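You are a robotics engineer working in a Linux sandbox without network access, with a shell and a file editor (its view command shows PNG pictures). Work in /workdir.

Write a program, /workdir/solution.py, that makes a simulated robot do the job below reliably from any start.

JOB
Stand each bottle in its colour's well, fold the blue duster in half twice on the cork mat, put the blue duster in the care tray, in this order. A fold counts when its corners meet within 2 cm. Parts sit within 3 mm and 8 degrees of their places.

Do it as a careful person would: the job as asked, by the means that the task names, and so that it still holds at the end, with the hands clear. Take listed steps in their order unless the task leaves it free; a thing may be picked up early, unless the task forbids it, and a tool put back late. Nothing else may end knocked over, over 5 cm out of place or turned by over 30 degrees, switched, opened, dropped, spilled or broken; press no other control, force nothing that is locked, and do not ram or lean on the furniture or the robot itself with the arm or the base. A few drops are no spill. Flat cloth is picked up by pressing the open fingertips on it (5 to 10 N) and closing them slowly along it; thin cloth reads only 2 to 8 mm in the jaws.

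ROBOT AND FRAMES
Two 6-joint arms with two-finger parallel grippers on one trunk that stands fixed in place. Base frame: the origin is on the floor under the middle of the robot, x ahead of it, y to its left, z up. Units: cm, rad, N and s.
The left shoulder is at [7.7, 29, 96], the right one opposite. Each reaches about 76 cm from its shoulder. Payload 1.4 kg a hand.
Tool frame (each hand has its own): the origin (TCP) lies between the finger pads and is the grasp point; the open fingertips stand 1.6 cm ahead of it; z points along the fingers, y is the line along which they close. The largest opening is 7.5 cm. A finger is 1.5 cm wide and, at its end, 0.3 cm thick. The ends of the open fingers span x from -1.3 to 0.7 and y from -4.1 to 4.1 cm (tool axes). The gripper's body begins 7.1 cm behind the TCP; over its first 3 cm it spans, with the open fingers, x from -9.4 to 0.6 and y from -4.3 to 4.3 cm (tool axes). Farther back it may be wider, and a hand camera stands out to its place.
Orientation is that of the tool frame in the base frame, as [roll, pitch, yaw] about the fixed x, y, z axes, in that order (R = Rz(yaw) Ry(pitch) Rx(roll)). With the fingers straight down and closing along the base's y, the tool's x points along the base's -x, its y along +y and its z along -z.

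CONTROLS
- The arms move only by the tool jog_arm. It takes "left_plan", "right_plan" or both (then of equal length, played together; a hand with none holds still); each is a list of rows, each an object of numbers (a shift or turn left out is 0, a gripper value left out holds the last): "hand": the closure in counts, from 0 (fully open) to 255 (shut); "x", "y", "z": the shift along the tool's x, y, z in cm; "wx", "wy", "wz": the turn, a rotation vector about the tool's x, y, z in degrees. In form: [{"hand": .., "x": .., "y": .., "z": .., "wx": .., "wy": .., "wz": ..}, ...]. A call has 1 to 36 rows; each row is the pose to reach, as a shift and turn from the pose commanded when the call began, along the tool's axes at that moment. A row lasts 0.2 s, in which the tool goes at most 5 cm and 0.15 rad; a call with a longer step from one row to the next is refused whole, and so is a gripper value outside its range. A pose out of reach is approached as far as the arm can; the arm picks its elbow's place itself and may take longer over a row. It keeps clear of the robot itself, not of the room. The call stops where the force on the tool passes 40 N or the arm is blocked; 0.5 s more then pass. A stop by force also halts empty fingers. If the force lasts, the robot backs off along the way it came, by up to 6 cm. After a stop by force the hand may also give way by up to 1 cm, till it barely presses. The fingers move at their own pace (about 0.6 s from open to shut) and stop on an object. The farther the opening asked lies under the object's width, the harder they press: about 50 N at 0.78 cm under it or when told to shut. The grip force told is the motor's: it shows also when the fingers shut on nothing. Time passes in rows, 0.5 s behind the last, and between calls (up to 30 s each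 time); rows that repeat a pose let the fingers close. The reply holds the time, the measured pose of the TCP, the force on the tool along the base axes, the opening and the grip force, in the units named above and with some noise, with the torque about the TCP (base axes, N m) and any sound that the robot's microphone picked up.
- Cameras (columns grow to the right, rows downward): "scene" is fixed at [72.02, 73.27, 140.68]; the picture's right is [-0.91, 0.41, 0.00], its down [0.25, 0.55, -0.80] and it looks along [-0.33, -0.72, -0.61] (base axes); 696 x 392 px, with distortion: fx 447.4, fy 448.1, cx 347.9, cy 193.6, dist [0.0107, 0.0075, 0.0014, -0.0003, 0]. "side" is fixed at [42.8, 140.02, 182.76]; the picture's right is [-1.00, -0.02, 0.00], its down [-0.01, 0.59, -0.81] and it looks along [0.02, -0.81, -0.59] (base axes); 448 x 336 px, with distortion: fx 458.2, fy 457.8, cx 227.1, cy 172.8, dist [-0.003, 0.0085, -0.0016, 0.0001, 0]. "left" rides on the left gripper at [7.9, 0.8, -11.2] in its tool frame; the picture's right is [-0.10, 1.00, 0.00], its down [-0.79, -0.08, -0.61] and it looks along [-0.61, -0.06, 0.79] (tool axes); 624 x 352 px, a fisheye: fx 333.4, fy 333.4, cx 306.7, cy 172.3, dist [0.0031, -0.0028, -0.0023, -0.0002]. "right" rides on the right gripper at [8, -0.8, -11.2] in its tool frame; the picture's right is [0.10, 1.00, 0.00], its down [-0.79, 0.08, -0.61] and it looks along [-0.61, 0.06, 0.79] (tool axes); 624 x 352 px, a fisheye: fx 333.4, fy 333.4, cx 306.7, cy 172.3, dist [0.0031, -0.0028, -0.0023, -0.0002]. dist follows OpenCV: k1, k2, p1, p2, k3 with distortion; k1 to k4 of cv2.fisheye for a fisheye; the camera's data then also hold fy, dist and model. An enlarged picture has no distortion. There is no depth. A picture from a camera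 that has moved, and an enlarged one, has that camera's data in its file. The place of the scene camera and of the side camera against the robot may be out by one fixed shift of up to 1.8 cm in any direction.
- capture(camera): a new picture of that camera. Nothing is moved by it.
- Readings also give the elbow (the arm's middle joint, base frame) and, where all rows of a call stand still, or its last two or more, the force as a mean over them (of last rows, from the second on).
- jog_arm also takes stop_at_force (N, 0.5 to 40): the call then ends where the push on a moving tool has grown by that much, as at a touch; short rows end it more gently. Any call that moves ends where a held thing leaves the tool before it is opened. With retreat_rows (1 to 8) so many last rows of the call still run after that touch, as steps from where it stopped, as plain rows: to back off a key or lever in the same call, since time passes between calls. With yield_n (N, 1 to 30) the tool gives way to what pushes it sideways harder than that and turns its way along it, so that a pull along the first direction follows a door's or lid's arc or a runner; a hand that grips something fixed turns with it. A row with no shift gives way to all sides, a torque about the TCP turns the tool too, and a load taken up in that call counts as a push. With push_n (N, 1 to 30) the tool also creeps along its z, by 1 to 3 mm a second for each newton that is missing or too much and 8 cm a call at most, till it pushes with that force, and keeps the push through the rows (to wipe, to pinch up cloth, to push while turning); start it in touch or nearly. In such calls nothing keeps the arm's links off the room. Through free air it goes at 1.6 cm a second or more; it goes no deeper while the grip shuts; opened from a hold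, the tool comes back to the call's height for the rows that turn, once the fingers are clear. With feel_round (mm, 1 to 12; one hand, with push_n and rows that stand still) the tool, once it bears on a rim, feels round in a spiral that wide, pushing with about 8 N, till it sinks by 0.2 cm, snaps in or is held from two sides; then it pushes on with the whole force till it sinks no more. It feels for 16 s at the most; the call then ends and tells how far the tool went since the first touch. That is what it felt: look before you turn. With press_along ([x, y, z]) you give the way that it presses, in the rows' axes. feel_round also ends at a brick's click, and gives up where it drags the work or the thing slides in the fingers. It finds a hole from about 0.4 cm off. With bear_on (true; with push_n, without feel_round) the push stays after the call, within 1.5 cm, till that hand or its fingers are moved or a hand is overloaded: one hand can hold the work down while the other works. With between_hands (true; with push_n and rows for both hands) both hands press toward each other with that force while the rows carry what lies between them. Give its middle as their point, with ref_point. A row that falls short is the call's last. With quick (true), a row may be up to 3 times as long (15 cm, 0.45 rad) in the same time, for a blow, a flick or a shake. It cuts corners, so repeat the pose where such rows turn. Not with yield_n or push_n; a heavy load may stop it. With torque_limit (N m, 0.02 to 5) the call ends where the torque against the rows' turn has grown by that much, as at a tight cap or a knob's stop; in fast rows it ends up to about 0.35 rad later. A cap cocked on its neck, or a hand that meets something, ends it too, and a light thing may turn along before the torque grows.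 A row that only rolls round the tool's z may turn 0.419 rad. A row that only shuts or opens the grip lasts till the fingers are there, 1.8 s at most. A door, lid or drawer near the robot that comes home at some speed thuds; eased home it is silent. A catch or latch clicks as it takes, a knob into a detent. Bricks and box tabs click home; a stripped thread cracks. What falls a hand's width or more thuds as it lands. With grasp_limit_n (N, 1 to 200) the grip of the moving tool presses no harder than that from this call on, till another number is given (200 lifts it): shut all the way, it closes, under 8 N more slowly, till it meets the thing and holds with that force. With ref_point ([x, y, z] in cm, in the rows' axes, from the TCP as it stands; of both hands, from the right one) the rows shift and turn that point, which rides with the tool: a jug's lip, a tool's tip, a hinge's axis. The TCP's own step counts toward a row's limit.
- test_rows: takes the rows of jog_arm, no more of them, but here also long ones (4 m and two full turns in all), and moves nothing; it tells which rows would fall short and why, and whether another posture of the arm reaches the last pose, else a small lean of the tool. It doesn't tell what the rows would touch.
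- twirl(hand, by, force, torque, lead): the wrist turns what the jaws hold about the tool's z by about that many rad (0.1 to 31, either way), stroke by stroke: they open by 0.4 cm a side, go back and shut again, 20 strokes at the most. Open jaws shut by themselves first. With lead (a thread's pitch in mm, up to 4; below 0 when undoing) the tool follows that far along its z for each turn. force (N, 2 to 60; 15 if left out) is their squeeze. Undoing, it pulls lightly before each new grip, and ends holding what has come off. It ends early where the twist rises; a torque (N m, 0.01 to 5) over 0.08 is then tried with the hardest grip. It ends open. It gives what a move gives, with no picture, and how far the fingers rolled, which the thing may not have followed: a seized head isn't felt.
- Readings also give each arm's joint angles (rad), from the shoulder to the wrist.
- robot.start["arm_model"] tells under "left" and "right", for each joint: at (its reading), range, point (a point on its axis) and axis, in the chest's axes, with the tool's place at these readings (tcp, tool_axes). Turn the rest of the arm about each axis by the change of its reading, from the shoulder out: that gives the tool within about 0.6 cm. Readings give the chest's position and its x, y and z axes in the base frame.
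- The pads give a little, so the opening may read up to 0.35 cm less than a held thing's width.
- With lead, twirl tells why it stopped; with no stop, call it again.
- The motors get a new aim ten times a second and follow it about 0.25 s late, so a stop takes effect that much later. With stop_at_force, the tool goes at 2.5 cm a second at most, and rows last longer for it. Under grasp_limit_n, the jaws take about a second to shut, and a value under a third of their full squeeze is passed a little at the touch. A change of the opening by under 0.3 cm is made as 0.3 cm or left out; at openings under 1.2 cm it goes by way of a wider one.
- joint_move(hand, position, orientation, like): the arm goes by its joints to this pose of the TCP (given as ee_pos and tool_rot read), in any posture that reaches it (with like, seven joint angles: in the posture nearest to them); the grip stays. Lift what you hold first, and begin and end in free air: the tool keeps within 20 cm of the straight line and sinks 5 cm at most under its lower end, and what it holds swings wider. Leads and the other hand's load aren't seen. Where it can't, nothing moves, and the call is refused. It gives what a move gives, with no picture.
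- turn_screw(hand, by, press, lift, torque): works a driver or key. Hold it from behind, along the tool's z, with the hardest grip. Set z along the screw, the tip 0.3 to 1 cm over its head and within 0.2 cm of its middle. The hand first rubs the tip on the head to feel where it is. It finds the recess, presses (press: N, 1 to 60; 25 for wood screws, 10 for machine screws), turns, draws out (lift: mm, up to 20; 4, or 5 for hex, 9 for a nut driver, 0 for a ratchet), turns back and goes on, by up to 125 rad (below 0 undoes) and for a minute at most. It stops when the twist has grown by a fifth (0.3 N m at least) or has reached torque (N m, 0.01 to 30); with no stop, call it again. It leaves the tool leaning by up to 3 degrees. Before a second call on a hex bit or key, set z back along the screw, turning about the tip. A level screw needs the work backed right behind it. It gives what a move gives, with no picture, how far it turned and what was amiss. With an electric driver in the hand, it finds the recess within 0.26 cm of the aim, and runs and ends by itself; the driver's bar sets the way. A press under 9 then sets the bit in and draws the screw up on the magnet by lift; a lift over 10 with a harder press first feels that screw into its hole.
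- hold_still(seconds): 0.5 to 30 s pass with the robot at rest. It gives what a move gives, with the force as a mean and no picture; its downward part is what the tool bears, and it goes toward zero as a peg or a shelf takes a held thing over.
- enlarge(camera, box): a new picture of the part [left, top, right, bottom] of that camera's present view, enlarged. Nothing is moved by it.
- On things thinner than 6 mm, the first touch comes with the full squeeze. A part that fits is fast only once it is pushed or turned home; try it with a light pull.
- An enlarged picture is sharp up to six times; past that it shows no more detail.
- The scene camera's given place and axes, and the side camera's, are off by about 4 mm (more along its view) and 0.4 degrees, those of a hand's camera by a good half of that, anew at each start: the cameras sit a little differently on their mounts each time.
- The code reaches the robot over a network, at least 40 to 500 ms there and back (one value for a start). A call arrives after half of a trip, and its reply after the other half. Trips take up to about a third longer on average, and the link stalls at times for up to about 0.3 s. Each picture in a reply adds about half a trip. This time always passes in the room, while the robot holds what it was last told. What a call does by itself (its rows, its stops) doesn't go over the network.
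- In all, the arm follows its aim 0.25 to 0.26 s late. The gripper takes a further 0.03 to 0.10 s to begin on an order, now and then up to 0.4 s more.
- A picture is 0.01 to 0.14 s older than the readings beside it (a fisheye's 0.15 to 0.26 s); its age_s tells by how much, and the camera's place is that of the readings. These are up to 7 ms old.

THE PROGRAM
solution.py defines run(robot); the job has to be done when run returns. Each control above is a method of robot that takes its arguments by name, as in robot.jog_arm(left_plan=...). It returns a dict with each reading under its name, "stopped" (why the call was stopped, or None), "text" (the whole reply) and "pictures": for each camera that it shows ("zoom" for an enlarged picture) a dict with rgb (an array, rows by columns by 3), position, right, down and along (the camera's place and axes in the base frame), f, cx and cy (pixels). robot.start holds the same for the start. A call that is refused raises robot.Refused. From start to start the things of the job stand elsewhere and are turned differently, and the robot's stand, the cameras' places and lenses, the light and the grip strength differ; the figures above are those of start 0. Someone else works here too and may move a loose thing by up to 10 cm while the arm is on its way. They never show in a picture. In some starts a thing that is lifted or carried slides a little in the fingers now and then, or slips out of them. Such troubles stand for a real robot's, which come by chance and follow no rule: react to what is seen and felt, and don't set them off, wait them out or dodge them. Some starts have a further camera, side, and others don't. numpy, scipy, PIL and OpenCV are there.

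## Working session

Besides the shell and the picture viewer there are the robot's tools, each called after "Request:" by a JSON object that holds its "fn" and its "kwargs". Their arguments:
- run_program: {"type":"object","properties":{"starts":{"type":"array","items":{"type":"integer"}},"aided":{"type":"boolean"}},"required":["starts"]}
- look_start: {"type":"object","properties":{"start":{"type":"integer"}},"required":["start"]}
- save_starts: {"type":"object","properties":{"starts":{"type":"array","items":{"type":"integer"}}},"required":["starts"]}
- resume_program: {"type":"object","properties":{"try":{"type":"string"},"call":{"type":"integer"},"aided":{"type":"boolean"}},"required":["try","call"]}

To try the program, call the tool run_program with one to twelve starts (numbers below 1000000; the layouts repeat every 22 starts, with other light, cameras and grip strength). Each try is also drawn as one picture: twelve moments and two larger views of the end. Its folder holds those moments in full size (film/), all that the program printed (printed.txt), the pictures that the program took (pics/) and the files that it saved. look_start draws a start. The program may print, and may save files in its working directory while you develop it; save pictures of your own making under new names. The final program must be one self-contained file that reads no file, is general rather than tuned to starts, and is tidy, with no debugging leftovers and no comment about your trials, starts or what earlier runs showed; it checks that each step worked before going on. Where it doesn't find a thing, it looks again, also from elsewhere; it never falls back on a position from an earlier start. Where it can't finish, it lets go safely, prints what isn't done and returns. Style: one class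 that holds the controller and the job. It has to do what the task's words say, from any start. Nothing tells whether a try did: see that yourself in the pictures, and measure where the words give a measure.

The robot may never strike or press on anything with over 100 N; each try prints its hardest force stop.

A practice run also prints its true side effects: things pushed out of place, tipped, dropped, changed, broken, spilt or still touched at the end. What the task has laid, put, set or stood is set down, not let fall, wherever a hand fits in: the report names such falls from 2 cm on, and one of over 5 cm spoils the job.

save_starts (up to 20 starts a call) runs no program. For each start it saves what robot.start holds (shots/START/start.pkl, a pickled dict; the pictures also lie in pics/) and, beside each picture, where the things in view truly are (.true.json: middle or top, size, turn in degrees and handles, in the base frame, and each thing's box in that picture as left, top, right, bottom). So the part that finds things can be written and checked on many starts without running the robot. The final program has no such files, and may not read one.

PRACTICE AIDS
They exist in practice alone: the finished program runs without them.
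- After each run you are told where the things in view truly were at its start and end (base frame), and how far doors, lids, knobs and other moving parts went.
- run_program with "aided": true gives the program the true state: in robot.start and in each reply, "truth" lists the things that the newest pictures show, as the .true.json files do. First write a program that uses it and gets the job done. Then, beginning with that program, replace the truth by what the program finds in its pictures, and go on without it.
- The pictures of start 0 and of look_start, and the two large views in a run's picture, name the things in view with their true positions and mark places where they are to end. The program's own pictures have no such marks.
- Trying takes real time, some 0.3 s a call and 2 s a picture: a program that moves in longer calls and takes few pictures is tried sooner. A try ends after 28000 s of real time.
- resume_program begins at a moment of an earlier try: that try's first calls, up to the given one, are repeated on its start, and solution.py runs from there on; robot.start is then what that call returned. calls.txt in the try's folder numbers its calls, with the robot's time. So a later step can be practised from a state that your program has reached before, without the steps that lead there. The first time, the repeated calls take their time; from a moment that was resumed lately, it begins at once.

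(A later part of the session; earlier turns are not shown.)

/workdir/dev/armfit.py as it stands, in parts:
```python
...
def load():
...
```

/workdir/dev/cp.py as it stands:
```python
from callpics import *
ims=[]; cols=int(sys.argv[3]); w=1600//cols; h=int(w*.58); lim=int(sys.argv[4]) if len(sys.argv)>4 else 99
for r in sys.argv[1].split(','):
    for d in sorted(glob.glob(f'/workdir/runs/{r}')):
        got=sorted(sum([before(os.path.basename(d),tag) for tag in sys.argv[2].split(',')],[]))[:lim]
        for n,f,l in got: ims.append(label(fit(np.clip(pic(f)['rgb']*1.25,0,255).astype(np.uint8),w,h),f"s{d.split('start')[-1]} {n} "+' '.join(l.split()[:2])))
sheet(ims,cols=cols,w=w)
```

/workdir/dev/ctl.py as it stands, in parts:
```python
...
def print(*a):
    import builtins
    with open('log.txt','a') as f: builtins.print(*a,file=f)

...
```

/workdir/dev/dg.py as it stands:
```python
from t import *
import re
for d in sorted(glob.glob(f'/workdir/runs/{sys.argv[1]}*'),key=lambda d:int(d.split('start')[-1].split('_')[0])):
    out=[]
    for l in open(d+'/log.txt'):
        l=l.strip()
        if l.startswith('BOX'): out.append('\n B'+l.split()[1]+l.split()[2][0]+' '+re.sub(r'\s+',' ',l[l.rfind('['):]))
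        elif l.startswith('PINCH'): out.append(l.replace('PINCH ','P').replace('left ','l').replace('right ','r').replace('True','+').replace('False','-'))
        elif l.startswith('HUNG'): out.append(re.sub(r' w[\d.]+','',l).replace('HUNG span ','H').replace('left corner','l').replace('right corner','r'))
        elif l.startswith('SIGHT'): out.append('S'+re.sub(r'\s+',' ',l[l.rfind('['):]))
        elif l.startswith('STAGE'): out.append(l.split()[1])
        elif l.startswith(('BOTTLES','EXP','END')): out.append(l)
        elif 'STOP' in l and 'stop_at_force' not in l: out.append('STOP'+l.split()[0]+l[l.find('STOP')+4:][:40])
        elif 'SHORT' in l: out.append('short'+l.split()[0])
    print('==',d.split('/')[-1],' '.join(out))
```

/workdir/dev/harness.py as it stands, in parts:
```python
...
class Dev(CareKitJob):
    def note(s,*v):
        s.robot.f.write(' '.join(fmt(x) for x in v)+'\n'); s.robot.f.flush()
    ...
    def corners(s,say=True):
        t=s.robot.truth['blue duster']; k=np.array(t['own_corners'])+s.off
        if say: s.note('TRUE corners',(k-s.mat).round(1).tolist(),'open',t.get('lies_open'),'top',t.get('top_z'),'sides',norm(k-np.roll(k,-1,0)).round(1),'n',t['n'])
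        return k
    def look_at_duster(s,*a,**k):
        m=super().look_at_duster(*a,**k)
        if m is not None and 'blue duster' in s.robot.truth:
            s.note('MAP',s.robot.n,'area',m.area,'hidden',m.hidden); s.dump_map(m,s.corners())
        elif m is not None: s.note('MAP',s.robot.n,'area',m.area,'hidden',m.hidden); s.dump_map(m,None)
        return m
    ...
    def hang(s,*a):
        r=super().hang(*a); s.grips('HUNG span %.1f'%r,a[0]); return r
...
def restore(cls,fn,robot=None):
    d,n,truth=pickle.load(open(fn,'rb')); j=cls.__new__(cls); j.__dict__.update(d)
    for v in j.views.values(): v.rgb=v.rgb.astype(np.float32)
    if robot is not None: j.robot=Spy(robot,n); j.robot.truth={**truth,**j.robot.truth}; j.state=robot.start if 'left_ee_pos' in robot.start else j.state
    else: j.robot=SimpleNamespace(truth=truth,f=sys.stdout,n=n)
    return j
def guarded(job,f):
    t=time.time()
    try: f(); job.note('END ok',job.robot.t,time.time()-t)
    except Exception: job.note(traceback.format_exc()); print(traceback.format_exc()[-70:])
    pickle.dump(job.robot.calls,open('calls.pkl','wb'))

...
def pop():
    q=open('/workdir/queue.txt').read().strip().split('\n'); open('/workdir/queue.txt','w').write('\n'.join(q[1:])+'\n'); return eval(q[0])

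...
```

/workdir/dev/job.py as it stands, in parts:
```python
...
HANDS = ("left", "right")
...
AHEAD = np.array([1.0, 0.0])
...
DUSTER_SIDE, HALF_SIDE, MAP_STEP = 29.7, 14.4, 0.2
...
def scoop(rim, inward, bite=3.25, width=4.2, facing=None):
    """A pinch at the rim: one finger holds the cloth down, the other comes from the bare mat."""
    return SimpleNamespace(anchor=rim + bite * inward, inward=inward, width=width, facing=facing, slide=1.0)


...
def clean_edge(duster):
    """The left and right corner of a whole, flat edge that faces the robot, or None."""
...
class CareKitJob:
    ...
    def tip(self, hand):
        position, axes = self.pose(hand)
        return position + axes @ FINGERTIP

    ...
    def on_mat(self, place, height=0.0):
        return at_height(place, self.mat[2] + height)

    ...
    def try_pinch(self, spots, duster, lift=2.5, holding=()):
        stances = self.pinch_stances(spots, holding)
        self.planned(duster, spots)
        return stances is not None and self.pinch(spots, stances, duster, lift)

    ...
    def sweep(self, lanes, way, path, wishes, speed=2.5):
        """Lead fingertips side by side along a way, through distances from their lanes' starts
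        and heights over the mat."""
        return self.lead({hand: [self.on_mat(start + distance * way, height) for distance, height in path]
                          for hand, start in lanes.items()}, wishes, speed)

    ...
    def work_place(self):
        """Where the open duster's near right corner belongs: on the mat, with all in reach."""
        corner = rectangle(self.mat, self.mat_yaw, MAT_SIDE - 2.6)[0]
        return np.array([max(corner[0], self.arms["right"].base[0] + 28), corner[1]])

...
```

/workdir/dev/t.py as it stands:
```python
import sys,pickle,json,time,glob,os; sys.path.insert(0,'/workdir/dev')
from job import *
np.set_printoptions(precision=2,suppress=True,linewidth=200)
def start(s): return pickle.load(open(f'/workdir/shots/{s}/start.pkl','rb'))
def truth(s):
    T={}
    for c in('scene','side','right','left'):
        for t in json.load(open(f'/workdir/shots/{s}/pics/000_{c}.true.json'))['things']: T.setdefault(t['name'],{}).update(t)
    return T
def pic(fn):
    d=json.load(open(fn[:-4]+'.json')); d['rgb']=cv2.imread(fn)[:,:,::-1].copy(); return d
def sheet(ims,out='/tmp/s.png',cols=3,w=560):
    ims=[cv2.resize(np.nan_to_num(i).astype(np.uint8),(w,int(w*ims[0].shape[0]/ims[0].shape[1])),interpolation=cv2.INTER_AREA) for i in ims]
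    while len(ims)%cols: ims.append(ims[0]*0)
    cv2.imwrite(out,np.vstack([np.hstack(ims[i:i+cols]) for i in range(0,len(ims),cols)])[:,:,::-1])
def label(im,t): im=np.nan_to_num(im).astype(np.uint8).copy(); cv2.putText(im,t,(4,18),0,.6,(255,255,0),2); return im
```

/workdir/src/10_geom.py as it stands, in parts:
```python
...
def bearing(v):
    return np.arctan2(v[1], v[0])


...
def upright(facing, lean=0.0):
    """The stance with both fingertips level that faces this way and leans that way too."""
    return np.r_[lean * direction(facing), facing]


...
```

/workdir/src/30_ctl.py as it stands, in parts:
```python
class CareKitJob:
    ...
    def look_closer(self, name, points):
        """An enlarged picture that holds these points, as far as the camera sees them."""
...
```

```bash
cd /workdir; python dev/dg.py 053 | grep -v '^== 053_start\(6\|8\|19\)' | cut -c1-220 | head -120
```

```text
== 053_start0 
 B0N [ 9.24 17.78] 0.75 short#97 short#99 P+ rw0.16 P+ lw0.29 short#108 H33.6 l1 d2.2 r3 d2.8 
 B0l [17.77 25.85] 0.70 H0.0 l1 d2.4 
 B0l [28.04 11.74] 0.85 short#126 P- rw4.2 short#133 P- rw4.2 H0.0 l1 d2.2 
 B0l [28.57 13.61] 0.81 short#143 P- rw4.2 short#149 P- rw4.2 H0.0 l1 d2.2 
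 B0l [27.67 11.22] 0.81 short#160 P- rw4.2 P- rw0.0 H0.0 l1 d2.2 
 B0l [21.33 22.22] 0.68 P+ rw0.16 H32.2 l1 d1.7 r3 d0.9 
 B0r [ 8.9 31.18] 0.91 P+ lw0.16 H23.8 l0 d1.5 r3 d0.8 
 B0l [27. 28.2] 0.92 P+ lw0.21 rw0.18 H26.1 l1 d0.8 r2 d1.5 drawn S[3.8 1.2] 21.00 0.101 S[3.2 2. ] -6.00 0.025 hover 
 B0N [25.28 29.55] 0.99 P+ rw0.19 P+ lw0.18 H25.0 l0 d2.7 r3 d3.0 
 B0l [26.36 29.2 ] 0.96 short#270 P- rw4.18 short#276 P- rw4.18 H0.0 l0 d2.7
== 053_start1 
 B0N [10.91 19.08] 0.84 P+ rw0.18 short#88 P- lw4.19 H0.0 r3 d1.3 
 B0r [24.56 15.9 ] 0.74 P+ lw0.29 H28.1 l2 d6.5 r3 d0.8 
 B0l [26.23 29.11] 0.94 P+ lw0.16 rw0.16 H26.8 l1 d0.3 r0 d0.8 drawn S[ 2.8 -1.4] 9.00 0.011 S[ 3.4 -0.2] -9.00 0.046 hover placed 
 B1N [13.48 29.37] 1.01 P+ rw0.38 P+ lw0.7 apex S[0.4 0. ] -9.00 0.028 hover2 placed2 
 B2N [14.23 14.39] 0.96 P+ rw0.45 lifted3 in3 done3 END ok 279.80 989.77
== 053_start2 
 B0N [ 8.89 20.71] 0.83 P+ rw0.36 P+ lw0.29 H29.1 l1 d4.3 r3 d3.9 
 B0l [22.35 25.29] 0.68 P+ rw0.15 H25.0 l1 d4.7 r0 d0.6 
 B0r [23.15 29.22] 0.95 P+ lw0.21 rw0.17 H27.6 l2 d1.0 r3 d1.3 drawn S[ 2. -3.4] 3.00 0.009 S[ 1.8 -2.6] -21.00 0.111 hover 
 B0N [26.03 29.72] 0.98 P+ lw0.29 rw0.17 H25.9 l1 d0.7 r0 d0.4 drawn S[3.4 1. ] 3.00 0.009 S[2.6 2.4] -21.00 0.067 hover 
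 B0N [26.45 29.6 ] 1.00 P+ rw0.27 P+ lw0.15 H26.2 l2 d0.9 r3 d1.0 
 B0l [25.56 30.07] 0.99 short#211 P- rw4.2 short#217 P- rw4.2 H0.0 l2 d1.1 
 B0l [24.13 19.32] 0.77 short#227 short#229 short#230 P- rw4.2 short#235 short#237 short#238 P- rw4.2 H0.0 l2 d1.0 
 B0l [24.56 18.7 ] 0.76 short#247 short#249 short#250 P- rw4.2 short#255 short#257 short#258 P- rw4.2 H0.0 l2 d1.1 
 B0l [24.64 18.07] 0.77 short#267 short#269 short#270 P- rw4.2 short#275 short#277 short#278 P- rw4.2 H0.0 l2 d1.1 
 B0l [24.74 17.35] 0.78 short#287 short#289 short#290 P- rw4.2 short#295 short#297 short#298 P- rw4.2 H0.0 l2 d1.2
== 053_start3 
 B0N [16.89 14.19] 0.80 P+ rw0.17 P+ lw0.33 H33.0 l1 d1.7 r3 d0.5 
 B0l [26.01 22.05] 0.77 P- rw0.0 P- rw0.0 H0.0 l1 d1.7 
 B0l [21.32 20.2 ] 0.69 P+ rw0.17 H32.3 l1 d2.0 r3 d0.5 
 B0r [11.12 24.48] 0.75 P+ lw0.16 H25.6 l0 d1.7 r3 d0.5 
 B0l [24.79 29.25] 1.00 P+ lw0.18 rw0.18 H26.1 l1 d0.5 r2 d0.4 drawn S[3.8 0.4] 21.00 0.095 S[3.2 2. ] -21.00 0.047 hover 
 B0N [25.3 29.58] 1.00 P+ lw0.18 rw0.21 H25.8 l0 d0.3 r3 d1.2 drawn S[-3.8 -1. ] -21.00 0.143 S[-3.6 1. ] 21.00 0.141 hover 
 B0N [22.11 29.7 ] 1.00 P+ lw0.18 rw0.23 H26.8 l1 d2.5 r2 d1.2 drawn S[ 3.8 -0.4] 21.00 0.021 S[-3.6 1.2] 21.00 0.131 hover 
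 B0N [21.69 29.63] 1.00 P+ lw0.16 rw0.2 H26.8 l0 d0.4 r3 d1.7 drawn S[ 3.8 -1.2] 21.00 0.026 S[-3.6 1.2] 21.00 0.142 hover 
 B0N [24.6 29.6] 0.96 P+ lw0.17 rw0.25 H26.9 l1 d1.1 r2 d1.1 drawn S[ 3.4 -2. ] 12.00 0.050 S[3.8 1.2] -21.00 0.113 hover 
 B0N [26.34 29.62] 0.99 P+ rw0.2 P+ lw0.17 H25.3 l0 d0.3 r3 d1.8
== 053_start4 
 B0N [ 8.28 19.6 ] 0.91 P- lw0.0 
 B0N [ 9.31 20.72] 0.92 P+ lw0.29 H0.0 l1 d4.1 
 B0l [25.8 13.14] 0.86 P+ rw0.19 H32.3 l1 d4.1 r3 d0.4 
 B0r [21.05 22.6 ] 0.71 P+ lw0.17 H25.7 l0 d0.7 r3 d0.5 
 B0l [27.34 28.39] 0.96 P+ lw0.19 rw0.17 H27.2 l1 d2.5 r2 d0.8 drawn S[3.8 1.2] 21.00 0.109 S[1.6 3.6] 21.00 0.085 hover 
 B0N [25.57 29.33] 0.99 P+ lw0.19 rw0.17 H0.0 l0 d0.5 r3 d1.4 drawn 
 B0N [29.6 16.74] 0.82 P+ rw0.17 short#194 P- lw4.25 H0.0 r3 d0.8 
 B0r [28.86 16.97] 0.83 P- lw0.0 P- lw0.0 H0.0 r3 d0.9 
 B0r [25.94 17.38] 0.71 P+ lw0.24 H39.0 l1 d1.5 r3 d0.8 
 B0l [25.05 23.77] 0.74 H0.0 l1 d1.4
== 053_start7 
 B0N [10.53 21.06] 0.81 P+ rw0.19 P+ lw0.15 H40.0 l1 d1.9 r3 d0.7 
 B0l [22.95 27.64] 0.76 P+ rw0.15 H26.4 l1 d1.8 r2 d0.9 
 B0r [24.93 29.11] 1.00 P+ lw0.15 rw0.23 H27.1 l0 d0.4 r3 d1.0 drawn S[ 3.8 -1.2] 21.00 0.064 S[-3.8 0.6] 21.00 0.140 hover 
 B0N [24.14 29.77] 0.96 P+ lw0.15 rw0.15 H28.1 l1 d1.9 r2 d1.8 drawn S[-3.8 -0.8] -21.00 0.131 S[3.8 1. ] -21.00 0.117 hover 
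 B0N [20.6 29.8] 0.98 P+ lw0.11 rw0.27 H26.8 l0 d1.5 r3 d0.9 drawn S[-3.6 -1. ] -21.00 0.142 S[3.6 0.6] -3.00 0.016 hover 
 B0N [25.1 29.52] 1.00 P+ lw0.15 rw0.15 H27.0 l1 d2.0 r2 d0.1 drawn S[-3.8 -0.8] -21.00 0.142 S[-3.6 0.6] 21.00 0.142 hover 
 B0N [25.25 29.69] 0.99 P+ lw0.15 rw0.19 H27.2 l0 d0.2 r3 d1.4 drawn S[-2.8 -1.4] -21.00 0.132 S[ 3.8 -0.2] -21.00 0.051 hover 
 B0N [25. 29.6] 1.00 P+ lw0.19 rw0.15 H26.6 l1 d2.0 r2 d0.2 drawn S[-3.8 -0.4] -21.00 0.127 S[-3.8 0.4] 21.00 0.141 hover 
 B0N [24.72 29.5 ] 0.95 P+ lw0.11 rw0.27 H27.3 l0 d0.1 r3 d1.7 drawn S[-3. -0.8] -21.00 0.132 S[3.2 0.8] 0.00 0.018 hover 
 B0N [25.01 29.8 ] 0.99 P+ lw0.15 rw0.15 H27.0 l1 d2.8 r2 d0.1 drawn S[-2.8 -1.2] -21.00 0.132 S[-3.8 0.4] 21.00 0.141 hover
== 053_start9 
 B0N [ 6.94 20.98] 0.88 P+ rw0.07 P+ lw0.33 H34.6 l1 d1.6 r3 d0.7 
 B0l [15.37 31.16] 0.71 H0.0 l1 d1.8 
 B0l [25.67 13.9 ] 0.83 P+ rw0.18 H31.8 l1 d1.6 r3 d0.4 
 B0r [23.8 22.99] 0.70 P+ lw0.18 H26.6 l2 d1.2 r3 d0.3 
 B0l [29.2 28.8] 0.95 short#143 P- rw4.22 short#149 P- rw4.22 H0.0 l2 d1.2 
 B0l [22.89 16.77] 0.72 P+ rw0.18 H33.9 l2 d1.4 r0 d7.6 
 B0r [18.5 31.07] 0.76 P+ lw0.18 H28.2 l3 d0.5 r0 d7.5 
 B0l [21.97 24.32] 0.86 P+ rw0.15 H22.5 l3 d0.5 r2 d0.4 
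 B0r [23.55 24.85] 0.81 P+ lw0.18 H24.5 l1 d0.5 r2 d0.3 
 B0l [28.32 26.64] 0.92 P+ rw0.22 H38.9 l1 d0.7 r3 d1.2
== 053_start11 
 B0N [10.4 19. ] 0.80 P+ rw0.18 P+ lw0.22 H34.9 l1 d2.9 r3 d0.6 
 B0l [27.47 23.64] 0.77 P+ rw0.15 H23.1 l1 d2.9 r2 d0.8 
 B0r [24.46 29.34] 0.98 P+ lw0.15 rw0.22 H26.9 l0 d1.2 r3 d1.3 drawn S[ 1.6 -3.4] 0.00 0.024 S[2. 1.8] -21.00 0.124 hover 
 B0N [29.46 29.55] 1.00 P+ lw0.18 rw0.18 H26.3 l1 d1.3 r2 d2.4 drawn S[3.8 0.8] 18.00 0.042 S[3.4 1.2] -6.00 0.028 hover placed 
 B1N [14.36 30.27] 0.99 P+ rw0.18 P+ lw0.89 apex S[ 0.8 -0.8] -9.00 0.024 hover2 placed2 
 B2N [15.08 15.21] 0.99 P+ rw0.41 lifted3 in3 done3 END ok 368.20 1342.31
== 053_start16 BOTTLES a bottle could not be stood in its well END ok 394.80 873.04
```

```bash
cd /workdir; for s in 0 1 2 3 7 11; do echo == $s; grep -A1 'STAGE \(drawn\|hover\|placed\|apex\|lifted3\|in3\|done3\)' runs/053_start$s/log.txt | grep -v '^--' | sed 's/open.*//' | paste - - | cut -c1-230 | head -12; done
```

```text
== 0
STAGE drawn 233 [7.6 8.1 3.7] [  6.1 -18.3   3.3]	TRUE corners ((-16.20, 11.40, 0.90), (6.20, 8.10, 3.30), (5.50, -18.30, 4.80), (-18.60, -16.00, 1.60)) 
STAGE hover 237 [-15.2   8.1   4.8] [-14.1 -17.6   4.6]	TRUE corners ((-16.00, 11.30, 1.10), (-15.00, 8.40, 5.50), (-14.10, -17.50, 6.10), (-18.20, -16.00, 1.50)) 
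== 1
STAGE drawn 131 [7.9 8.7 3.3] [  7.8 -18.4   3.6]	TRUE corners ((7.20, -17.80, 3.40), (7.70, 8.30, 3.60), (-17.10, 8.70, 0.10), (-16.20, -19.30, 0.10)) 
STAGE hover 135 [-13.5   8.3   4.4] [-13.1 -18.    4.4]	TRUE corners ((-13.50, -17.70, 4.10), (-13.70, 8.20, 4.60), (-17.00, 8.70, 0.10), (-16.20, -19.30, 0.10)) 
STAGE placed 138 [-14.7   7.5   1.2] [-14.1 -18.7   1.4]	TRUE corners ((-14.60, -18.50, 1.30), (-15.00, 7.60, 1.50), (-17.00, 8.70, 0.10), (-16.30, -19.50, 0.10)) 
STAGE apex 161 [-4.6 -8.6 13.9] [-14.2  -8.3  13.5]	TRUE corners ((-14.00, -8.80, 14.20), (-16.80, 6.40, 0.10), (-16.60, 8.50, 0.10), (-14.70, -8.00, 13.00)) 
STAGE hover2 164 [-4.8  0.2  5.5] [-14.6   0.7   5.3]	TRUE corners ((-14.50, 0.30, 5.90), (-16.80, 6.40, 0.10), (-16.60, 8.50, 0.10), (-15.10, 0.60, 4.50)) 
STAGE placed2 166 [-4.5  4.9  3.3] [-14.3   5.3   3.4]	TRUE corners ((-14.10, 5.00, 4.50), (-16.80, 6.40, 0.10), (-16.60, 8.50, 0.10), (-14.60, 5.40, 3.00)) 
STAGE lifted3 186 [-26.9   6.1  27.6] [ -9.5 -11.5   5.9]	TRUE corners ((-14.60, -1.90, 1.50), (-17.40, -3.20, 0.10), (-16.40, -1.60, 0.10), (-15.40, -4.90, 1.50)) 
STAGE in3 189 [-26.9   6.1  27.6] [ -9.  -48.    2.1]	TRUE corners ((-15.90, -37.30, 2.00), (-18.80, -38.40, 0.40), (-18.30, -36.40, 0.40), (-16.30, -40.30, 2.20)) 
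STAGE done3 192 [-26.9   6.1  27.6] [ -9.  -50.3   7.9]	TRUE corners ((-16.00, -37.20, 2.00), (-18.80, -38.40, 0.40), (-18.30, -36.40, 0.40), (-16.40, -40.30, 2.00)) 
== 2
STAGE drawn 148 [8.4 9.2 3.3] [  7.7 -18.3   3.4]	TRUE corners ((-15.70, -21.80, -0.20), (-17.90, 6.80, 0.70), (8.40, 9.50, 4.50), (7.20, -17.40, 2.70)) 
STAGE hover 152 [-13.5   8.7   4.6] [-12.8 -18.2   4.8]	TRUE corners ((-15.70, -21.80, -0.20), (-17.80, 6.80, 0.70), (-13.50, 9.20, 5.70), (-13.40, -17.80, 4.00)) 
STAGE drawn 174 [8.7 8.4 3.7] [  7.9 -17.3   3.8]	TRUE corners ((7.50, -17.00, 4.00), (8.30, 8.30, 4.40), (-16.50, 10.30, 0.10), (-14.50, -17.20, 0.10)) 
STAGE hover 178 [-13.5   8.    4.4] [-12.7 -17.4   4.7]	TRUE corners ((-13.00, -17.30, 4.60), (-13.80, 7.90, 5.10), (-16.40, 10.30, 0.10), (-14.50, -17.30, 0.10)) 
== 3
STAGE drawn 189 [11.9  8.1  3.5] [ 11.4 -18.2   3.6]	TRUE corners ((-11.20, 10.30, 0.20), (11.80, 7.50, 3.60), (11.10, -17.70, 3.70), (-11.40, -17.30, 0.80)) 
STAGE hover 193 [-9.8  8.   4.6] [ -9.5 -17.8   4.3]	TRUE corners ((-11.20, 10.20, 0.20), (-9.90, 7.50, 4.80), (-9.70, -17.60, 4.30), (-11.40, -17.30, 0.80)) 
STAGE drawn 215 [11.5  7.9  3.4] [ 11.2 -18.2   3.1]	TRUE corners ((11.60, 7.40, 3.80), (-7.00, 7.50, 1.10), (-6.60, -20.90, 0.50), (10.50, -18.20, 4.20)) 
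STAGE hover 219 [-9.7  8.   4.4] [ -9.3 -17.7   4.5]	TRUE corners ((-9.70, 7.70, 4.50), (-7.20, 7.50, 1.10), (-6.60, -20.80, 0.50), (-9.40, -17.50, 5.80)) 
STAGE drawn 241 [11.8  8.7  3.7] [ 11.6 -18.7   3.6]	TRUE corners ((-7.50, 10.50, 0.10), (10.00, 9.30, 2.30), (12.00, -19.50, 3.70), (-7.90, -17.50, 1.00)) 
STAGE hover 245 [-9.7  8.2  4.4] [ -9.6 -18.1   4.7]	TRUE corners ((-7.50, 10.50, 0.10), (-12.50, 8.60, 2.70), (-9.00, -19.20, 4.70), (-7.90, -17.50, 1.00)) 
STAGE drawn 267 [12.   8.5  3.7] [ 11.4 -18.9   3.2]	TRUE corners ((11.90, 7.70, 3.90), (-12.10, 8.60, 0.10), (-7.70, -19.60, 0.10), (10.40, -17.70, 4.40)) 
STAGE hover 271 [-9.8  8.5  4.4] [ -9.8 -18.1   4.3]	TRUE corners ((-10.00, 7.90, 4.40), (-12.10, 8.60, 0.10), (-7.70, -19.60, 0.10), (-10.40, -17.10, 5.50)) 
STAGE drawn 293 [12.   8.9  3.5] [ 11.2 -18.6   3.3]	TRUE corners ((-12.20, 8.00, 0.10), (11.60, 7.80, 4.20), (11.50, -19.50, 4.00), (-10.10, -20.10, 1.10)) 
STAGE hover 297 [-9.8  8.4  4.4] [ -9.3 -18.4   4.4]	TRUE corners ((-12.10, 8.00, 0.10), (-10.30, 7.60, 5.10), (-8.90, -19.40, 4.80), (-10.20, -20.20, 1.10)) 
== 7
STAGE drawn 130 [12.7  8.7  2.9] [ 13.4 -18.4   3.7]	TRUE corners ((14.80, 8.40, 6.20), (-10.50, 9.10, 0.80), (-5.60, -19.30, 0.10), (12.50, -18.00, 4.70)) 
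STAGE hover 134 [-8.1  8.5  4. ] [ -8.  -18.1   4.4]	TRUE corners ((-8.00, 8.20, 4.40), (-10.20, 9.10, 0.80), (-5.70, -19.40, 0.20), (-8.30, -18.00, 5.30)) 
STAGE drawn 156 [12.7  9.4  2.7] [ 13.  -18.5   3.7]	TRUE corners ((-6.80, 8.80, 0.10), (15.00, 9.20, 8.40), (11.30, -17.80, 2.00), (-5.50, -19.90, 0.90)) 
STAGE hover 160 [-7.6  9.2  4.2] [ -7.8 -18.3   4.2]	TRUE corners ((-6.30, 8.90, 0.10), (-7.80, 9.10, 6.30), (-8.90, -18.50, 2.90), (-5.80, -20.00, 0.80)) 
STAGE drawn 182 [12.7  8.9  2.3] [ 13.4 -18.3   3.4]	TRUE corners ((14.70, 7.40, 6.00), (-9.30, 10.10, 1.20), (-10.30, -19.00, 0.10), (12.60, -17.60, 4.40)) 
STAGE hover 186 [-8.2  8.3  4.5] [ -8.2 -18.2   4.6]	TRUE corners ((-9.30, 6.90, 4.90), (-8.70, 10.10, 1.10), (-11.10, -19.00, 0.10), (-8.70, -18.00, 5.50)) 
STAGE drawn 208 [12.9  8.7  2.8] [ 13.4 -18.4   3.7]	TRUE corners ((-7.40, 14.90, 0.10), (14.80, 8.40, 8.70), (13.00, -18.20, 3.50), (-12.30, -13.20, 0.90)) 
STAGE hover 212 [-8.2  8.6  4.1] [ -8.1 -18.3   4.6]	TRUE corners ((-6.40, 14.90, 0.10), (-8.50, 8.40, 6.30), (-8.20, -18.50, 4.40), (-12.30, -13.20, 0.90)) 
STAGE drawn 234 [12.7  8.9  2.4] [ 13.4 -18.5   3.7]	TRUE corners ((15.30, 8.80, 6.20), (-9.40, 8.90, 1.40), (-9.10, -20.30, 0.10), (12.20, -17.60, 4.50)) 
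STAGE hover 238 [-8.1  8.6  4.1] [ -8.  -18.4   4.1]	TRUE corners ((-8.30, 8.50, 4.30), (-9.00, 8.80, 1.40), (-9.80, -20.40, 0.10), (-8.80, -17.80, 5.10)) 
STAGE drawn 260 [11.9  8.2  1.2] [ 13.2 -18.3   3.6]	TRUE corners ((-3.30, 17.70, 0.10), (14.80, 8.20, 8.10), (12.70, -18.00, 3.70), (-11.00, -9.60, 0.90)) 
STAGE hover 264 [-7.4  8.3  4.7] [ -8.  -18.2   4.3]	TRUE corners ((-2.10, 17.40, 0.10), (-7.60, 8.20, 6.90), (-8.30, -18.10, 4.30), (-11.00, -9.60, 0.90)) 
== 11
STAGE drawn 142 [7.2 8.7 3.1] [  7.  -18.7   3.1]	TRUE corners ((7.40, 9.00, 4.30), (-19.20, 5.90, 0.90), (-17.00, -22.10, 1.00), (6.20, -18.10, 4.20)) 
STAGE hover 146 [-14.2   8.3   4.6] [-14.  -18.2   4.5]	TRUE corners ((-13.80, 9.10, 5.70), (-19.20, 5.90, 0.90), (-17.00, -22.10, 1.00), (-14.50, -17.70, 5.50)) 
STAGE drawn 168 [7.2 8.3 3. ] [  7.  -18.4   3.4]	TRUE corners ((-15.90, 10.90, 0.10), (7.20, 8.50, 4.30), (5.80, -17.80, 5.50), (-16.80, -17.70, 0.90)) 
STAGE hover 172 [-14.1   8.2   4.6] [-13.9 -17.7   4.2]	TRUE corners ((-15.90, 10.90, 0.10), (-13.70, 8.70, 5.90), (-14.50, -17.10, 6.40), (-16.80, -17.70, 0.90)) 
STAGE placed 175 [-14.    8.8   1.1] [-14.8 -16.8   1.1]	TRUE corners ((-16.10, 10.80, 0.10), (-13.50, 9.30, 2.40), (-15.40, -16.40, 3.40), (-16.60, -17.60, 1.10)) 
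STAGE apex 198 [-4.4 -6.5 13.4] [-14.1  -5.8  13.1]	TRUE corners ((-15.30, 10.10, 0.10), (-15.40, 9.50, 1.00), (-15.10, -5.70, 16.00), (-15.10, -5.30, 14.10)) 
STAGE hover2 201 [-4.4  2.2  5.3] [-13.8   2.8   5.9]	TRUE corners ((-15.30, 10.10, 0.10), (-15.40, 9.50, 0.90), (-15.30, 2.70, 8.10), (-15.20, 3.00, 6.20)) 
STAGE placed2 203 [-3.3  5.9  3.7] [-13.1   7.3   3.5]	TRUE corners ((-15.30, 10.10, 0.10), (-15.30, 9.60, 1.00), (-14.90, 7.00, 5.70), (-14.30, 7.40, 3.80)) 
STAGE lifted3 223 [-26.1   8.9  27.2] [-14.1 -10.6   5.9]	TRUE corners ((-17.70, -0.30, 0.10), (-18.20, -1.10, 0.60), (-18.90, 0.40, 0.10), (-16.40, -1.40, 2.60)) 
STAGE in3 226 [-26.1   8.9  27.2] [ -8.7 -47.9   2.3]	TRUE corners ((-15.80, -36.90, 0.40), (-16.90, -38.80, 0.90), (-17.50, -37.40, 0.40), (-14.40, -38.50, 2.30)) 
STAGE done3 229 [-26.1   8.9  27.2] [ -8.5 -50.    7.9]	TRUE corners ((-15.80, -36.90, 0.40), (-17.00, -38.80, 0.80), (-17.50, -37.30, 0.40), (-14.40, -38.40, 2.30)) 
```

```bash
cd /workdir; python dev/cp.py 053_start7 'STAGE drawn,SIGHT,STAGE hover' 4 12
```

```text
(no output)
```

View /tmp/s.png

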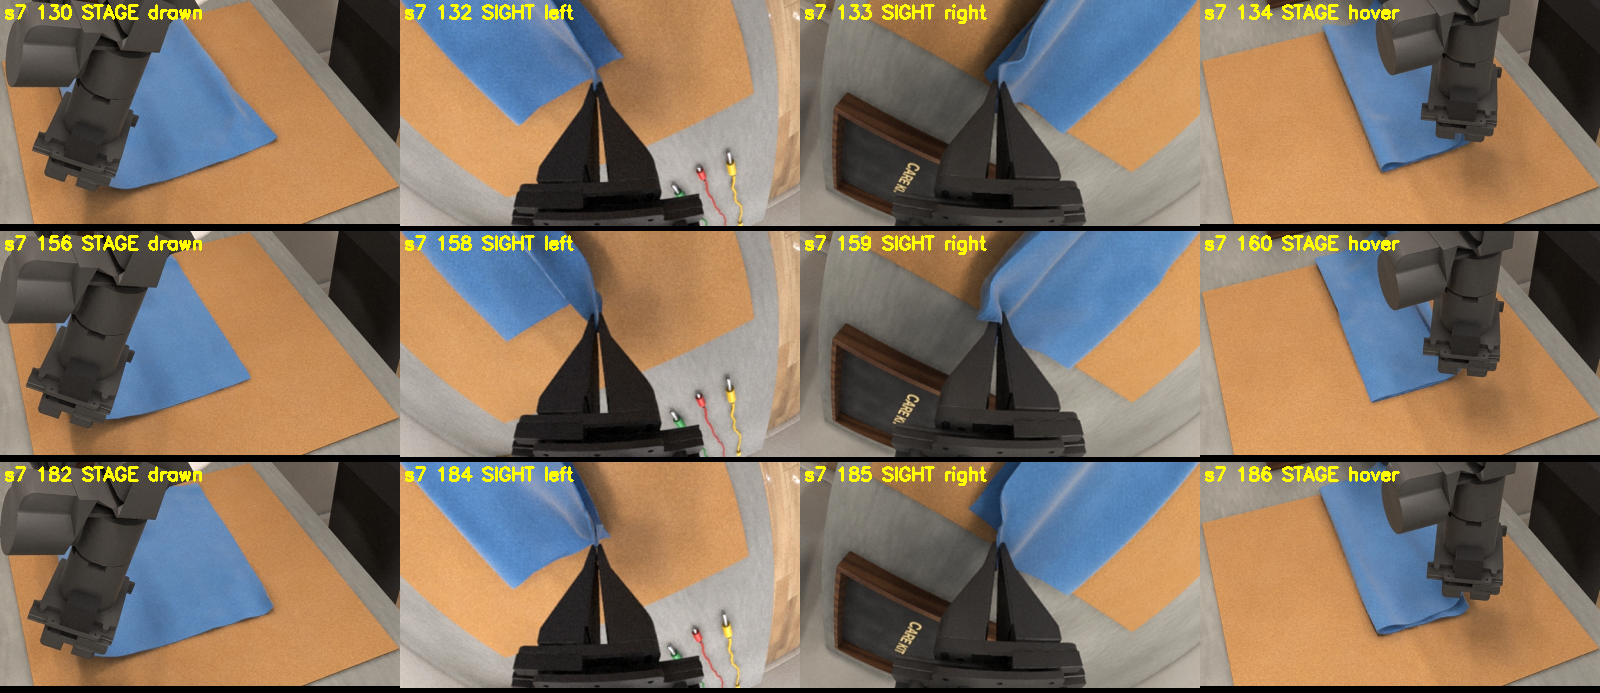

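```bash
cd /workdir; grep -n -A14 'def draw_out' /tmp/src_051/*.py | cut -d- -f3- | cut -c1-160; for f in runs/05[012]*/log.txt; do grep -A1 'STAGE drawn' $f | grep -v '^--' | sed 's/open.*//' | paste - - | cut -c1-200 | sed "s|^|${f:5:12} |"; done | head -30; python - <<'E'
import pickle
c=pickle.load(open('/workdir/runs/053_start1/calls.pkl','rb'))
for n in (150,178,192):
  for name,k,rep in c[n::-1]:
    t=[t for t in rep.get('truth') or [] if t['name']=='blue duster']
    if t: print(t[0]); break
E
```

```text
/tmp/src_051/60_fold.py:25:    def draw_out(self, wishes):
        """Hang the duster up and draw it out over the mat, away from the robot.

        Returns the starts of the hands' lanes, at the duster's near edge."""
        span = self.hang(wishes) - 0.7
        right = self.work_place() + [0, np.clip((DUSTER_SIDE - span) / 2, 1.5, 4)]
        lanes = {"left": right + [0, max(span, 10)], "right": right}
        lanes = {hand: lanes[hand] for hand in wishes}
        self.sweep(lanes, AHEAD, [(-5, 29), (3, 23), (DRAWN_OUT - 5, 5), (DRAWN_OUT, 3)], wishes, 3.5)
        self.duster_place = self.work_place() + DUSTER_SIDE / 2
        return lanes

    def lay_down(self, lanes, wishes):
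        """Set the held edge down at the lanes' far ends. Returns where each hand let go of it."""
        self.sweep(lanes, AHEAD, [(DRAWN_OUT + 0.5, 1.5)], wishes)
051_start10/ STAGE drawn 104 [16.6  9.1  3.4] [ 15.9 -18.6   3.1]	TRUE corners ((15.40, -18.10, 3.00), (16.40, 8.80, 3.30), (-8.70, 8.50, 0.70), (-6.10, -19.10, 0.10)) 
051_start10/ STAGE drawn 150 [16.8  8.5  3.4] [ 16.3 -18.5   3.4]	TRUE corners ((16.00, -18.00, 3.40), (16.60, 8.00, 3.40), (-6.40, 10.70, 0.40), (-7.70, -18.50, 0.10)) 
051_start10/ STAGE drawn 176 [17.   9.2  3.6] [ 16.1 -18.8   2.9]	TRUE corners ((-6.30, -17.70, 0.50), (-4.90, 11.40, 0.70), (16.60, 8.80, 4.90), (15.20, -18.10, 2.90)) 
051_start10/ STAGE drawn 202 [16.6  8.5  3. ] [ 16.3 -18.    3.7]	TRUE corners ((16.30, -17.80, 3.70), (16.80, 8.90, 4.00), (-4.10, 9.60, 0.60), (-1.60, -18.90, 0.80)) 
051_start3/l STAGE drawn 124 [11.8  8.3  3.3] [ 11.4 -18.2   3.3]	TRUE corners ((11.10, -17.90, 3.40), (11.20, 7.40, 3.40), (-10.90, 10.30, 0.10), (-11.80, -18.60, 0.10)) 
051_start3/l STAGE drawn 150 [11.8  8.4  3.6] [ 11.2 -18.3   3.1]	TRUE corners ((-11.70, -20.40, 0.10), (-7.40, 8.20, 0.60), (11.60, 7.70, 3.70), (11.20, -18.30, 3.20)) 
051_start3/l STAGE drawn 176 [11.9  8.7  3.4] [ 10.9 -18.5   3.2]	TRUE corners ((10.50, -18.00, 3.10), (12.50, 8.90, 3.60), (-7.50, 13.60, 0.10), (-11.50, -15.30, 0.10)) 
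051_start3/l STAGE drawn 202 [11.8  8.9  3.6] [ 11.4 -18.3   3.3]	TRUE corners ((-11.40, -22.10, -0.20), (-11.50, 7.10, 0.10), (12.10, 8.90, 4.40), (10.70, -17.70, 3.00)) 
051_start3/l STAGE drawn 228 [11.9  8.4  3.8] [ 11.5 -18.3   3.4]	TRUE corners ((11.00, -18.00, 3.30), (12.30, 8.40, 4.00), (-7.60, 11.00, 0.10), (-10.50, -17.50, 0.10)) 
051_start3/l STAGE drawn 254 [11.8  8.5  3.4] [ 11.3 -18.7   3.6]	TRUE corners ((-8.80, -19.30, 0.60), (-8.20, 9.70, 0.10), (11.20, 7.50, 3.50), (11.20, -18.50, 3.60)) 
051_start3/l STAGE drawn 280 [11.7  8.3  3.6] [ 11.2 -18.1   3.5]	TRUE corners ((11.60, -18.70, 3.50), (12.60, 8.90, 3.10), (-6.30, 11.40, 0.30), (-10.90, -16.70, 0.10)) 
051_start4/l STAGE drawn 215 [6.5 8.4 2.9] [  6.  -17.9   3.3]	TRUE corners ((-18.70, -21.90, 1.10), (5.30, -18.20, 3.70), (6.00, 8.00, 2.90), (-20.70, 6.70, 0.60)) 
051_start4/l STAGE drawn 241 [6.7 8.6 2.9] [  6.5 -18.    3.6]	TRUE corners ((5.20, -17.80, 4.00), (-17.90, -17.60, 0.90), (-17.60, 11.10, 0.10), (6.00, 8.60, 5.60)) 
051_start5/l STAGE drawn 132 [7.2 8.7 3.1] [  6.9 -18.4   3. ]	TRUE corners ((-14.70, 13.90, 0.70), (6.90, 8.00, 2.90), (6.80, -18.60, 3.30), (-19.50, -14.90, 0.30)) 
051_start5/l STAGE drawn 158 [7.3 8.9 3.3] [  6.9 -18.8   2.9]	TRUE corners ((7.20, 8.90, 5.10), (-15.70, 11.70, 0.10), (-18.10, -17.10, 0.10), (6.00, -18.40, 3.70)) 
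051_start5/l STAGE drawn 184 [7.7 8.7 3.8] [  7.6 -18.3   3.9]	TRUE corners ((-14.00, 13.80, 0.30), (7.60, 7.50, 4.30), (7.30, -18.90, 4.90), (-18.30, -15.00, 0.10)) 
051_start5/l STAGE drawn 211 [7.2 7.8 3.1] [  7.  -17.8   3.2]	TRUE corners ((-14.50, 12.10, 0.50), (7.10, 7.70, 2.30), (6.20, -18.30, 4.50), (-17.00, -16.90, 0.30)) 
051_start5/l STAGE drawn 258 [7.1 8.3 3.4] [  6.9 -18.5   2.9]	TRUE corners ((7.00, 7.70, 5.00), (-15.30, 7.90, 0.10), (-17.00, -19.70, 0.70), (5.90, -18.60, 3.30)) 
051_start5/l STAGE drawn 284 [7.2 8.2 3.4] [  7.2 -17.9   3.5]	TRUE corners ((-14.80, 10.90, 0.10), (7.10, 7.80, 2.70), (6.60, -18.50, 5.00), (-16.20, -17.60, 0.80)) 
051_start6/l STAGE drawn 127 [11.6 22.2  6.7] [ 11.3 -18.    3.3]	TRUE corners ((-2.10, -18.80, 0.30), (-23.40, -21.60, -0.20), (-6.60, -21.30, 0.10), (10.40, -17.00, 3.80)) 
{'name': 'blue duster', 'centre': [42.9, 11.7, 74.7], 'corners': [[36.0, 26.2, 74.4], [41.1, -2.7, 74.4], [50.0, -2.5, 75.8], [48.9, 27.0, 74.6]], 'top_z': 76.3, 'own_corners': [[39.5, -0.7, 75.5], [36.1, 24.1, 74.6], [36.0, 26.2, 74.4], [38.7, 0.0, 74.4]], 'lies_open': 0.45}
{'name': 'blue duster', 'centre': [42.9, 19.3, 75.1], 'corners': [[36.4, 26.0, 74.4], [36.3, 12.5, 76.2], [50.2, 12.7, 75.7], [49.6, 26.2, 74.5]], 'top_z': 77.8, 'own_corners': [[38.3, 27.2, 75.5], [36.1, 23.8, 74.4], [36.4, 26.0, 74.4], [37.9, 24.5, 76.1]], 'lies_open': 0.25}
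{'name': 'blue duster', 'centre': [42.5, -25.6, 75.3], 'corners': [[34.7, -18.9, 74.7], [37.2, -32.8, 76.8], [50.4, -31.5, 74.7], [47.8, -17.2, 75.1]], 'top_z': 78.8, 'own_corners': [[37.0, -19.7, 76.3], [34.2, -20.9, 74.7], [34.7, -18.9, 74.7], [36.6, -22.8, 76.3]], 'lies_open': 0.25}
```

```bash
cd /workdir; cat dev/exp.py; for s in 0 1 2 3 4 7 11; do echo $s $(ls runs/053_start$s/ | grep ck) $(ls shots/$s/pics | grep -c side); done; sed -n '/CHECKPOINT 113/,/STAGE drawn/p' runs/053_start7/log.txt | cut -c1-220 | head -40; grep CHECKPOINT runs/053_start7/log.txt
```

```text
from t import *
import re
from callpics import fit
rows=[];
for r in sys.argv[1].split(','):
    d=glob.glob(f'/workdir/runs/{r}*')[0]; print('==',d[-11:])
    for l in open(d+'/log.txt'):
        if re.match('VARIANT|GRIP|HUNG|STAGE|TRUE|EXP',l): print(l.strip()[:190])
        elif 'STOP' in l or 'SHORT' in l: print(l.split()[0],l[max(l.find('STOP'),l.find('SHORT')):][:110].strip())
    fs=[f for f in sorted(glob.glob(d+'/pics/*.png'),key=lambda f:int(os.path.basename(f).split('_')[0])) if not os.path.basename(f).startswith('000')]
    rows.append([(d[-11:-7],f) for f in fs])
sel=None if sys.argv[2]=='all' else [int(k) for k in sys.argv[2].split(',')]; cols=int(sys.argv[3]) if len(sys.argv)>3 else len(sel); w=1600//cols
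print([os.path.basename(f) for _,f in rows[0]])
sheet([label(fit(np.clip(pic(r[k][1])['rgb']*1.3,0,255).astype(np.uint8),w,int(w*.62)),r[k][0]) for r in rows for k in (sel or range(len(r)))],cols=cols,w=w)
0 ck219.pkl 3
1 ck117.pkl ck144.pkl ck175.pkl 3
2 ck134.pkl ck160.pkl 3
3 ck175.pkl ck201.pkl ck227.pkl ck253.pkl ck279.pkl 3
4 ck139.pkl ck165.pkl 3
7 ck116.pkl ck142.pkl ck168.pkl ck194.pkl ck220.pkl ck246.pkl ck272.pkl ck298.pkl 3
11 ck128.pkl ck154.pkl ck181.pkl ck212.pkl 3
CHECKPOINT 116 
CHECKPOINT 142 
CHECKPOINT 168 
CHECKPOINT 194 
CHECKPOINT 220 
CHECKPOINT 246 
CHECKPOINT 272 
CHECKPOINT 298 
```

```bash
cd /workdir; cat > solution.py <<'E'
import sys; sys.path.insert(0,'/workdir/dev')
from harness import *
def run(robot):
    ck,paths=pop()
    j=restore(Dev,'/workdir/runs/'+ck,robot)
    def f():
        duster=j.look_at_duster(); corners=clean_edge(duster)
        sides = dict(zip(HANDS, (1, -1)))
        spots = {hand: scoop(corner.place, corner.inward, facing=bearing(corner.inward) + sides[hand] * np.pi / 2) for hand, corner in corners.items()}
        j.try_pinch(spots,duster)
        for k,(facing,path,stepwise) in enumerate(paths):
            j.note('EXP',facing,path)
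            wishes = {hand: upright(side * facing) for hand, side in sides.items()}
            span=j.hang(wishes)-0.7
            right = j.work_place() + [0, np.clip((DUSTER_SIDE - span) / 2, 1.5, 4)]
            lanes = {"left": right + [0, max(span, 12)], "right": right}
            def shot(tag):
                w=j.work_place()
                j.look_closer('side',np.array([j.on_mat(w+[a,b],c) for a in(-12,32) for b in (0,30) for c in (0,30)]))
                k=j.corners(False)-j.on_mat(w); k=k[np.argsort(k[:,0]+k[:,2])]
                j.note('STAGE',tag,*[(j.tip(h)-j.on_mat(w)).round(1) for h in HANDS],'low',k[:2].round(1).tolist())
            if stepwise:
                shot('hung')
                for p in path: j.sweep(lanes,AHEAD,[p],wishes,3.5); shot(str(p))
            else: j.sweep(lanes,AHEAD,path,wishes,3.5); shot('end')
    guarded(j,f)
E
cat > queue.txt <<'E'
('053_start7/ck116.pkl',[(1.05,[(-5.5, 28), (0, 21.5), (7,14.7),(14, 8), (21, 3.8), (26.2, 3)],1),(1.05,[(-10,31),(-4,28),(4, 25), (9,21),(16,14), (22, 6.5), (26.2, 3)],1)])
E
```

```text
(no output)
```

Request:
{"fn": "resume_program", "kwargs": {"try": "053_start7", "call": 116, "aided": true}}

```text
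start 7: the program ran to its end; ended at 261 s after 45 calls; force stops 0; side effects: ck cloth is still touched; picture: runs/054_start7/film.png
truly, at the start (base frame, cm): polish bottle middle [58.4, -8.8, 79.4], turned 146.0 degrees; fret oil bottle middle [48.4, -8.1, 79.4], turned -87.0 degrees; cleaner bottle middle [40.6, -8.2, 79.4], turned 144.0 degrees; blue duster middle [44.8, 15.0, 76.7], its own corners [[49.9, 16.2, 74.4], [46.0, 26.1, 75.4], [51.0, 19.2, 79.0], [37.0, 4.3, 74.4]], 23% lying open; cork mat top [48.0, 17.5, 74.3], turned -90.0 degrees; care tray top [39.0, -25.0, 74.6], turned -90.0 degrees; care tray middle [42.0, -25.0, 75.5], turned -90.0 degrees
truly, at the end (base frame, cm): polish bottle middle [53.6, -17.5, 80.0], turned 138.0 degrees; fret oil bottle middle [53.5, -25.0, 80.0], turned -50.0 degrees; cleaner bottle middle [53.6, -32.3, 80.0], turned 108.0 degrees; blue duster middle [49.5, 11.2, 74.9], its own corners [[59.9, 26.2, 77.5], [33.9, 24.1, 75.1], [37.0, -4.5, 74.5], [59.6, 0.4, 78.2]], 88% lying open; cork mat top [48.0, 17.5, 74.3], turned -90.0 degrees; care tray top [39.0, -25.0, 74.6], turned -90.0 degrees; white plug middle [46.6, 50.0, 74.6], turned 90.0 degrees; care tray middle [42.0, -25.0, 75.5], turned -90.0 degrees; red plug middle [37.0, 49.2, 74.6], turned 90.0 degrees; green plug middle [41.8, 52.6, 74.6], turned 90.0 degrees; yellow plug middle [32.2, 50.2, 74.6], turned 90.0 degrees
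```

```bash
cd /workdir; python dev/exp.py 054 3,4,5,6,7,8,9,10,11,12,13,14,15,16,17,18 4 2>&1 | tail -30
```

```text
== /054_start7
TRUE corners ((-10.00, 10.10, 0.20), (10.50, 7.60, 0.30), (9.80, -19.40, 3.50), (-11.80, -18.60, 1.00)) open 0.84 top 77.80 sides [20.7 27.2 21.8 28.8] n 119
EXP 1.05 ((-5.50, 28), (0, 21.50), (7, 14.70), (14, 8), (21, 3.80), (26.20, 3))
#131 STOP stopped in row 3 (right hand): the force on the tool changed by as much as was asked; the commanded pose
HUNG span 27.3 left w0.15 corner0 d0.2 right w0.19 corner3 d1.7
STAGE hung [-6.5 28.9 33.8] [-6.1  1.6 34.2] low ((-7.40, 25.70, 5.70), (-4.80, -2.50, 9.40))
STAGE (-5.5, 28) [-5.4 28.2 28. ] [-5.2  1.2 28. ] low ((-5.20, 25.10, 0.10), (-3.50, -3.40, 3.80))
STAGE (0, 21.5) [ 0.  28.5 21.6] [-0.1  1.5 21.5] low ((-5.20, 25.10, 0.10), (-2.50, -2.20, -0.10))
STAGE (7, 14.7) [ 7.2 28.1 14.6] [ 6.9  1.4 14.8] low ((-5.30, 24.80, 0.10), (-4.30, -2.90, 0.40))
STAGE (14, 8) [13.5 28.2  8.1] [14.   1.3  7.7] low ((-5.30, 24.80, 0.10), (-4.20, -3.00, 0.30))
STAGE (21, 3.8) [20.8 28.2  3.3] [21.   1.5  4.1] low ((-2.50, 26.60, 0.80), (-0.10, -2.10, 0.40))
STAGE (26.2, 3) [26.5 28.4  3.4] [25.9  1.4  2.7] low ((-0.80, 26.00, 0.80), (2.30, -2.60, 0.20))
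EXP 1.05 ((-10, 31), (-4, 28), (4, 25), (9, 21), (16, 14), (22, 6.50), (26.20, 3))
#146 STOP stopped in row 2 (right hand): the force on the tool changed by as much as was asked; the commanded pose
HUNG span 27.3 left w0.15 corner0 d0.2 right w0.19 corner3 d1.7
STAGE hung [-6.5 28.7 33.6] [-6.   1.4 33.6] low ((-7.50, 26.70, 5.90), (-4.70, -1.80, 8.10))
STAGE (-10, 31) [-9.7 28.5 30.9] [-9.7  1.2 30.9] low ((-11.60, 26.40, 3.10), (-11.30, -2.20, 5.60))
STAGE (-4, 28) [-4.5 28.4 27.9] [-4.2  1.5 28.1] low ((-2.20, 26.20, 0.10), (-0.00, -2.20, 3.20))
STAGE (4, 25) [ 4.3 28.  25.3] [ 4.1  1.3 25. ] low ((-2.10, 26.10, 0.20), (2.40, -2.40, 0.10))
STAGE (9, 21) [ 9.  28.1 21.1] [ 8.9  1.5 21. ] low ((-1.80, 26.10, 0.80), (2.00, -2.50, 0.10))
STAGE (16, 14) [15.9 28.3 13.8] [16.1  1.7 13.8] low ((-1.80, 26.10, 0.90), (2.50, -2.10, 0.50))
STAGE (22, 6.5) [22.3 28.2  6.5] [21.7  1.4  6.8] low ((-1.10, 26.30, 0.80), (2.10, -2.30, 0.10))
STAGE (26.2, 3) [26.  28.2  2.9] [26.   1.5  2.7] low ((-1.00, 26.30, 0.80), (2.10, -2.30, 0.20))
['145_zoom.png', '146_zoom.png', '147_left.png', '149_left.png', '150_right.png', '162_zoom.png', '164_zoom.png', '166_zoom.png', '168_zoom.png', '170_zoom.png', '173_zoom.png', '175_zoom.png', '178_zoom.png', '180_zoom.png', '182_zoom.png', '185_zoom.png', '187_zoom.png', '189_zoom.png', '191_zoom.png', '193_zoom.png']
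```

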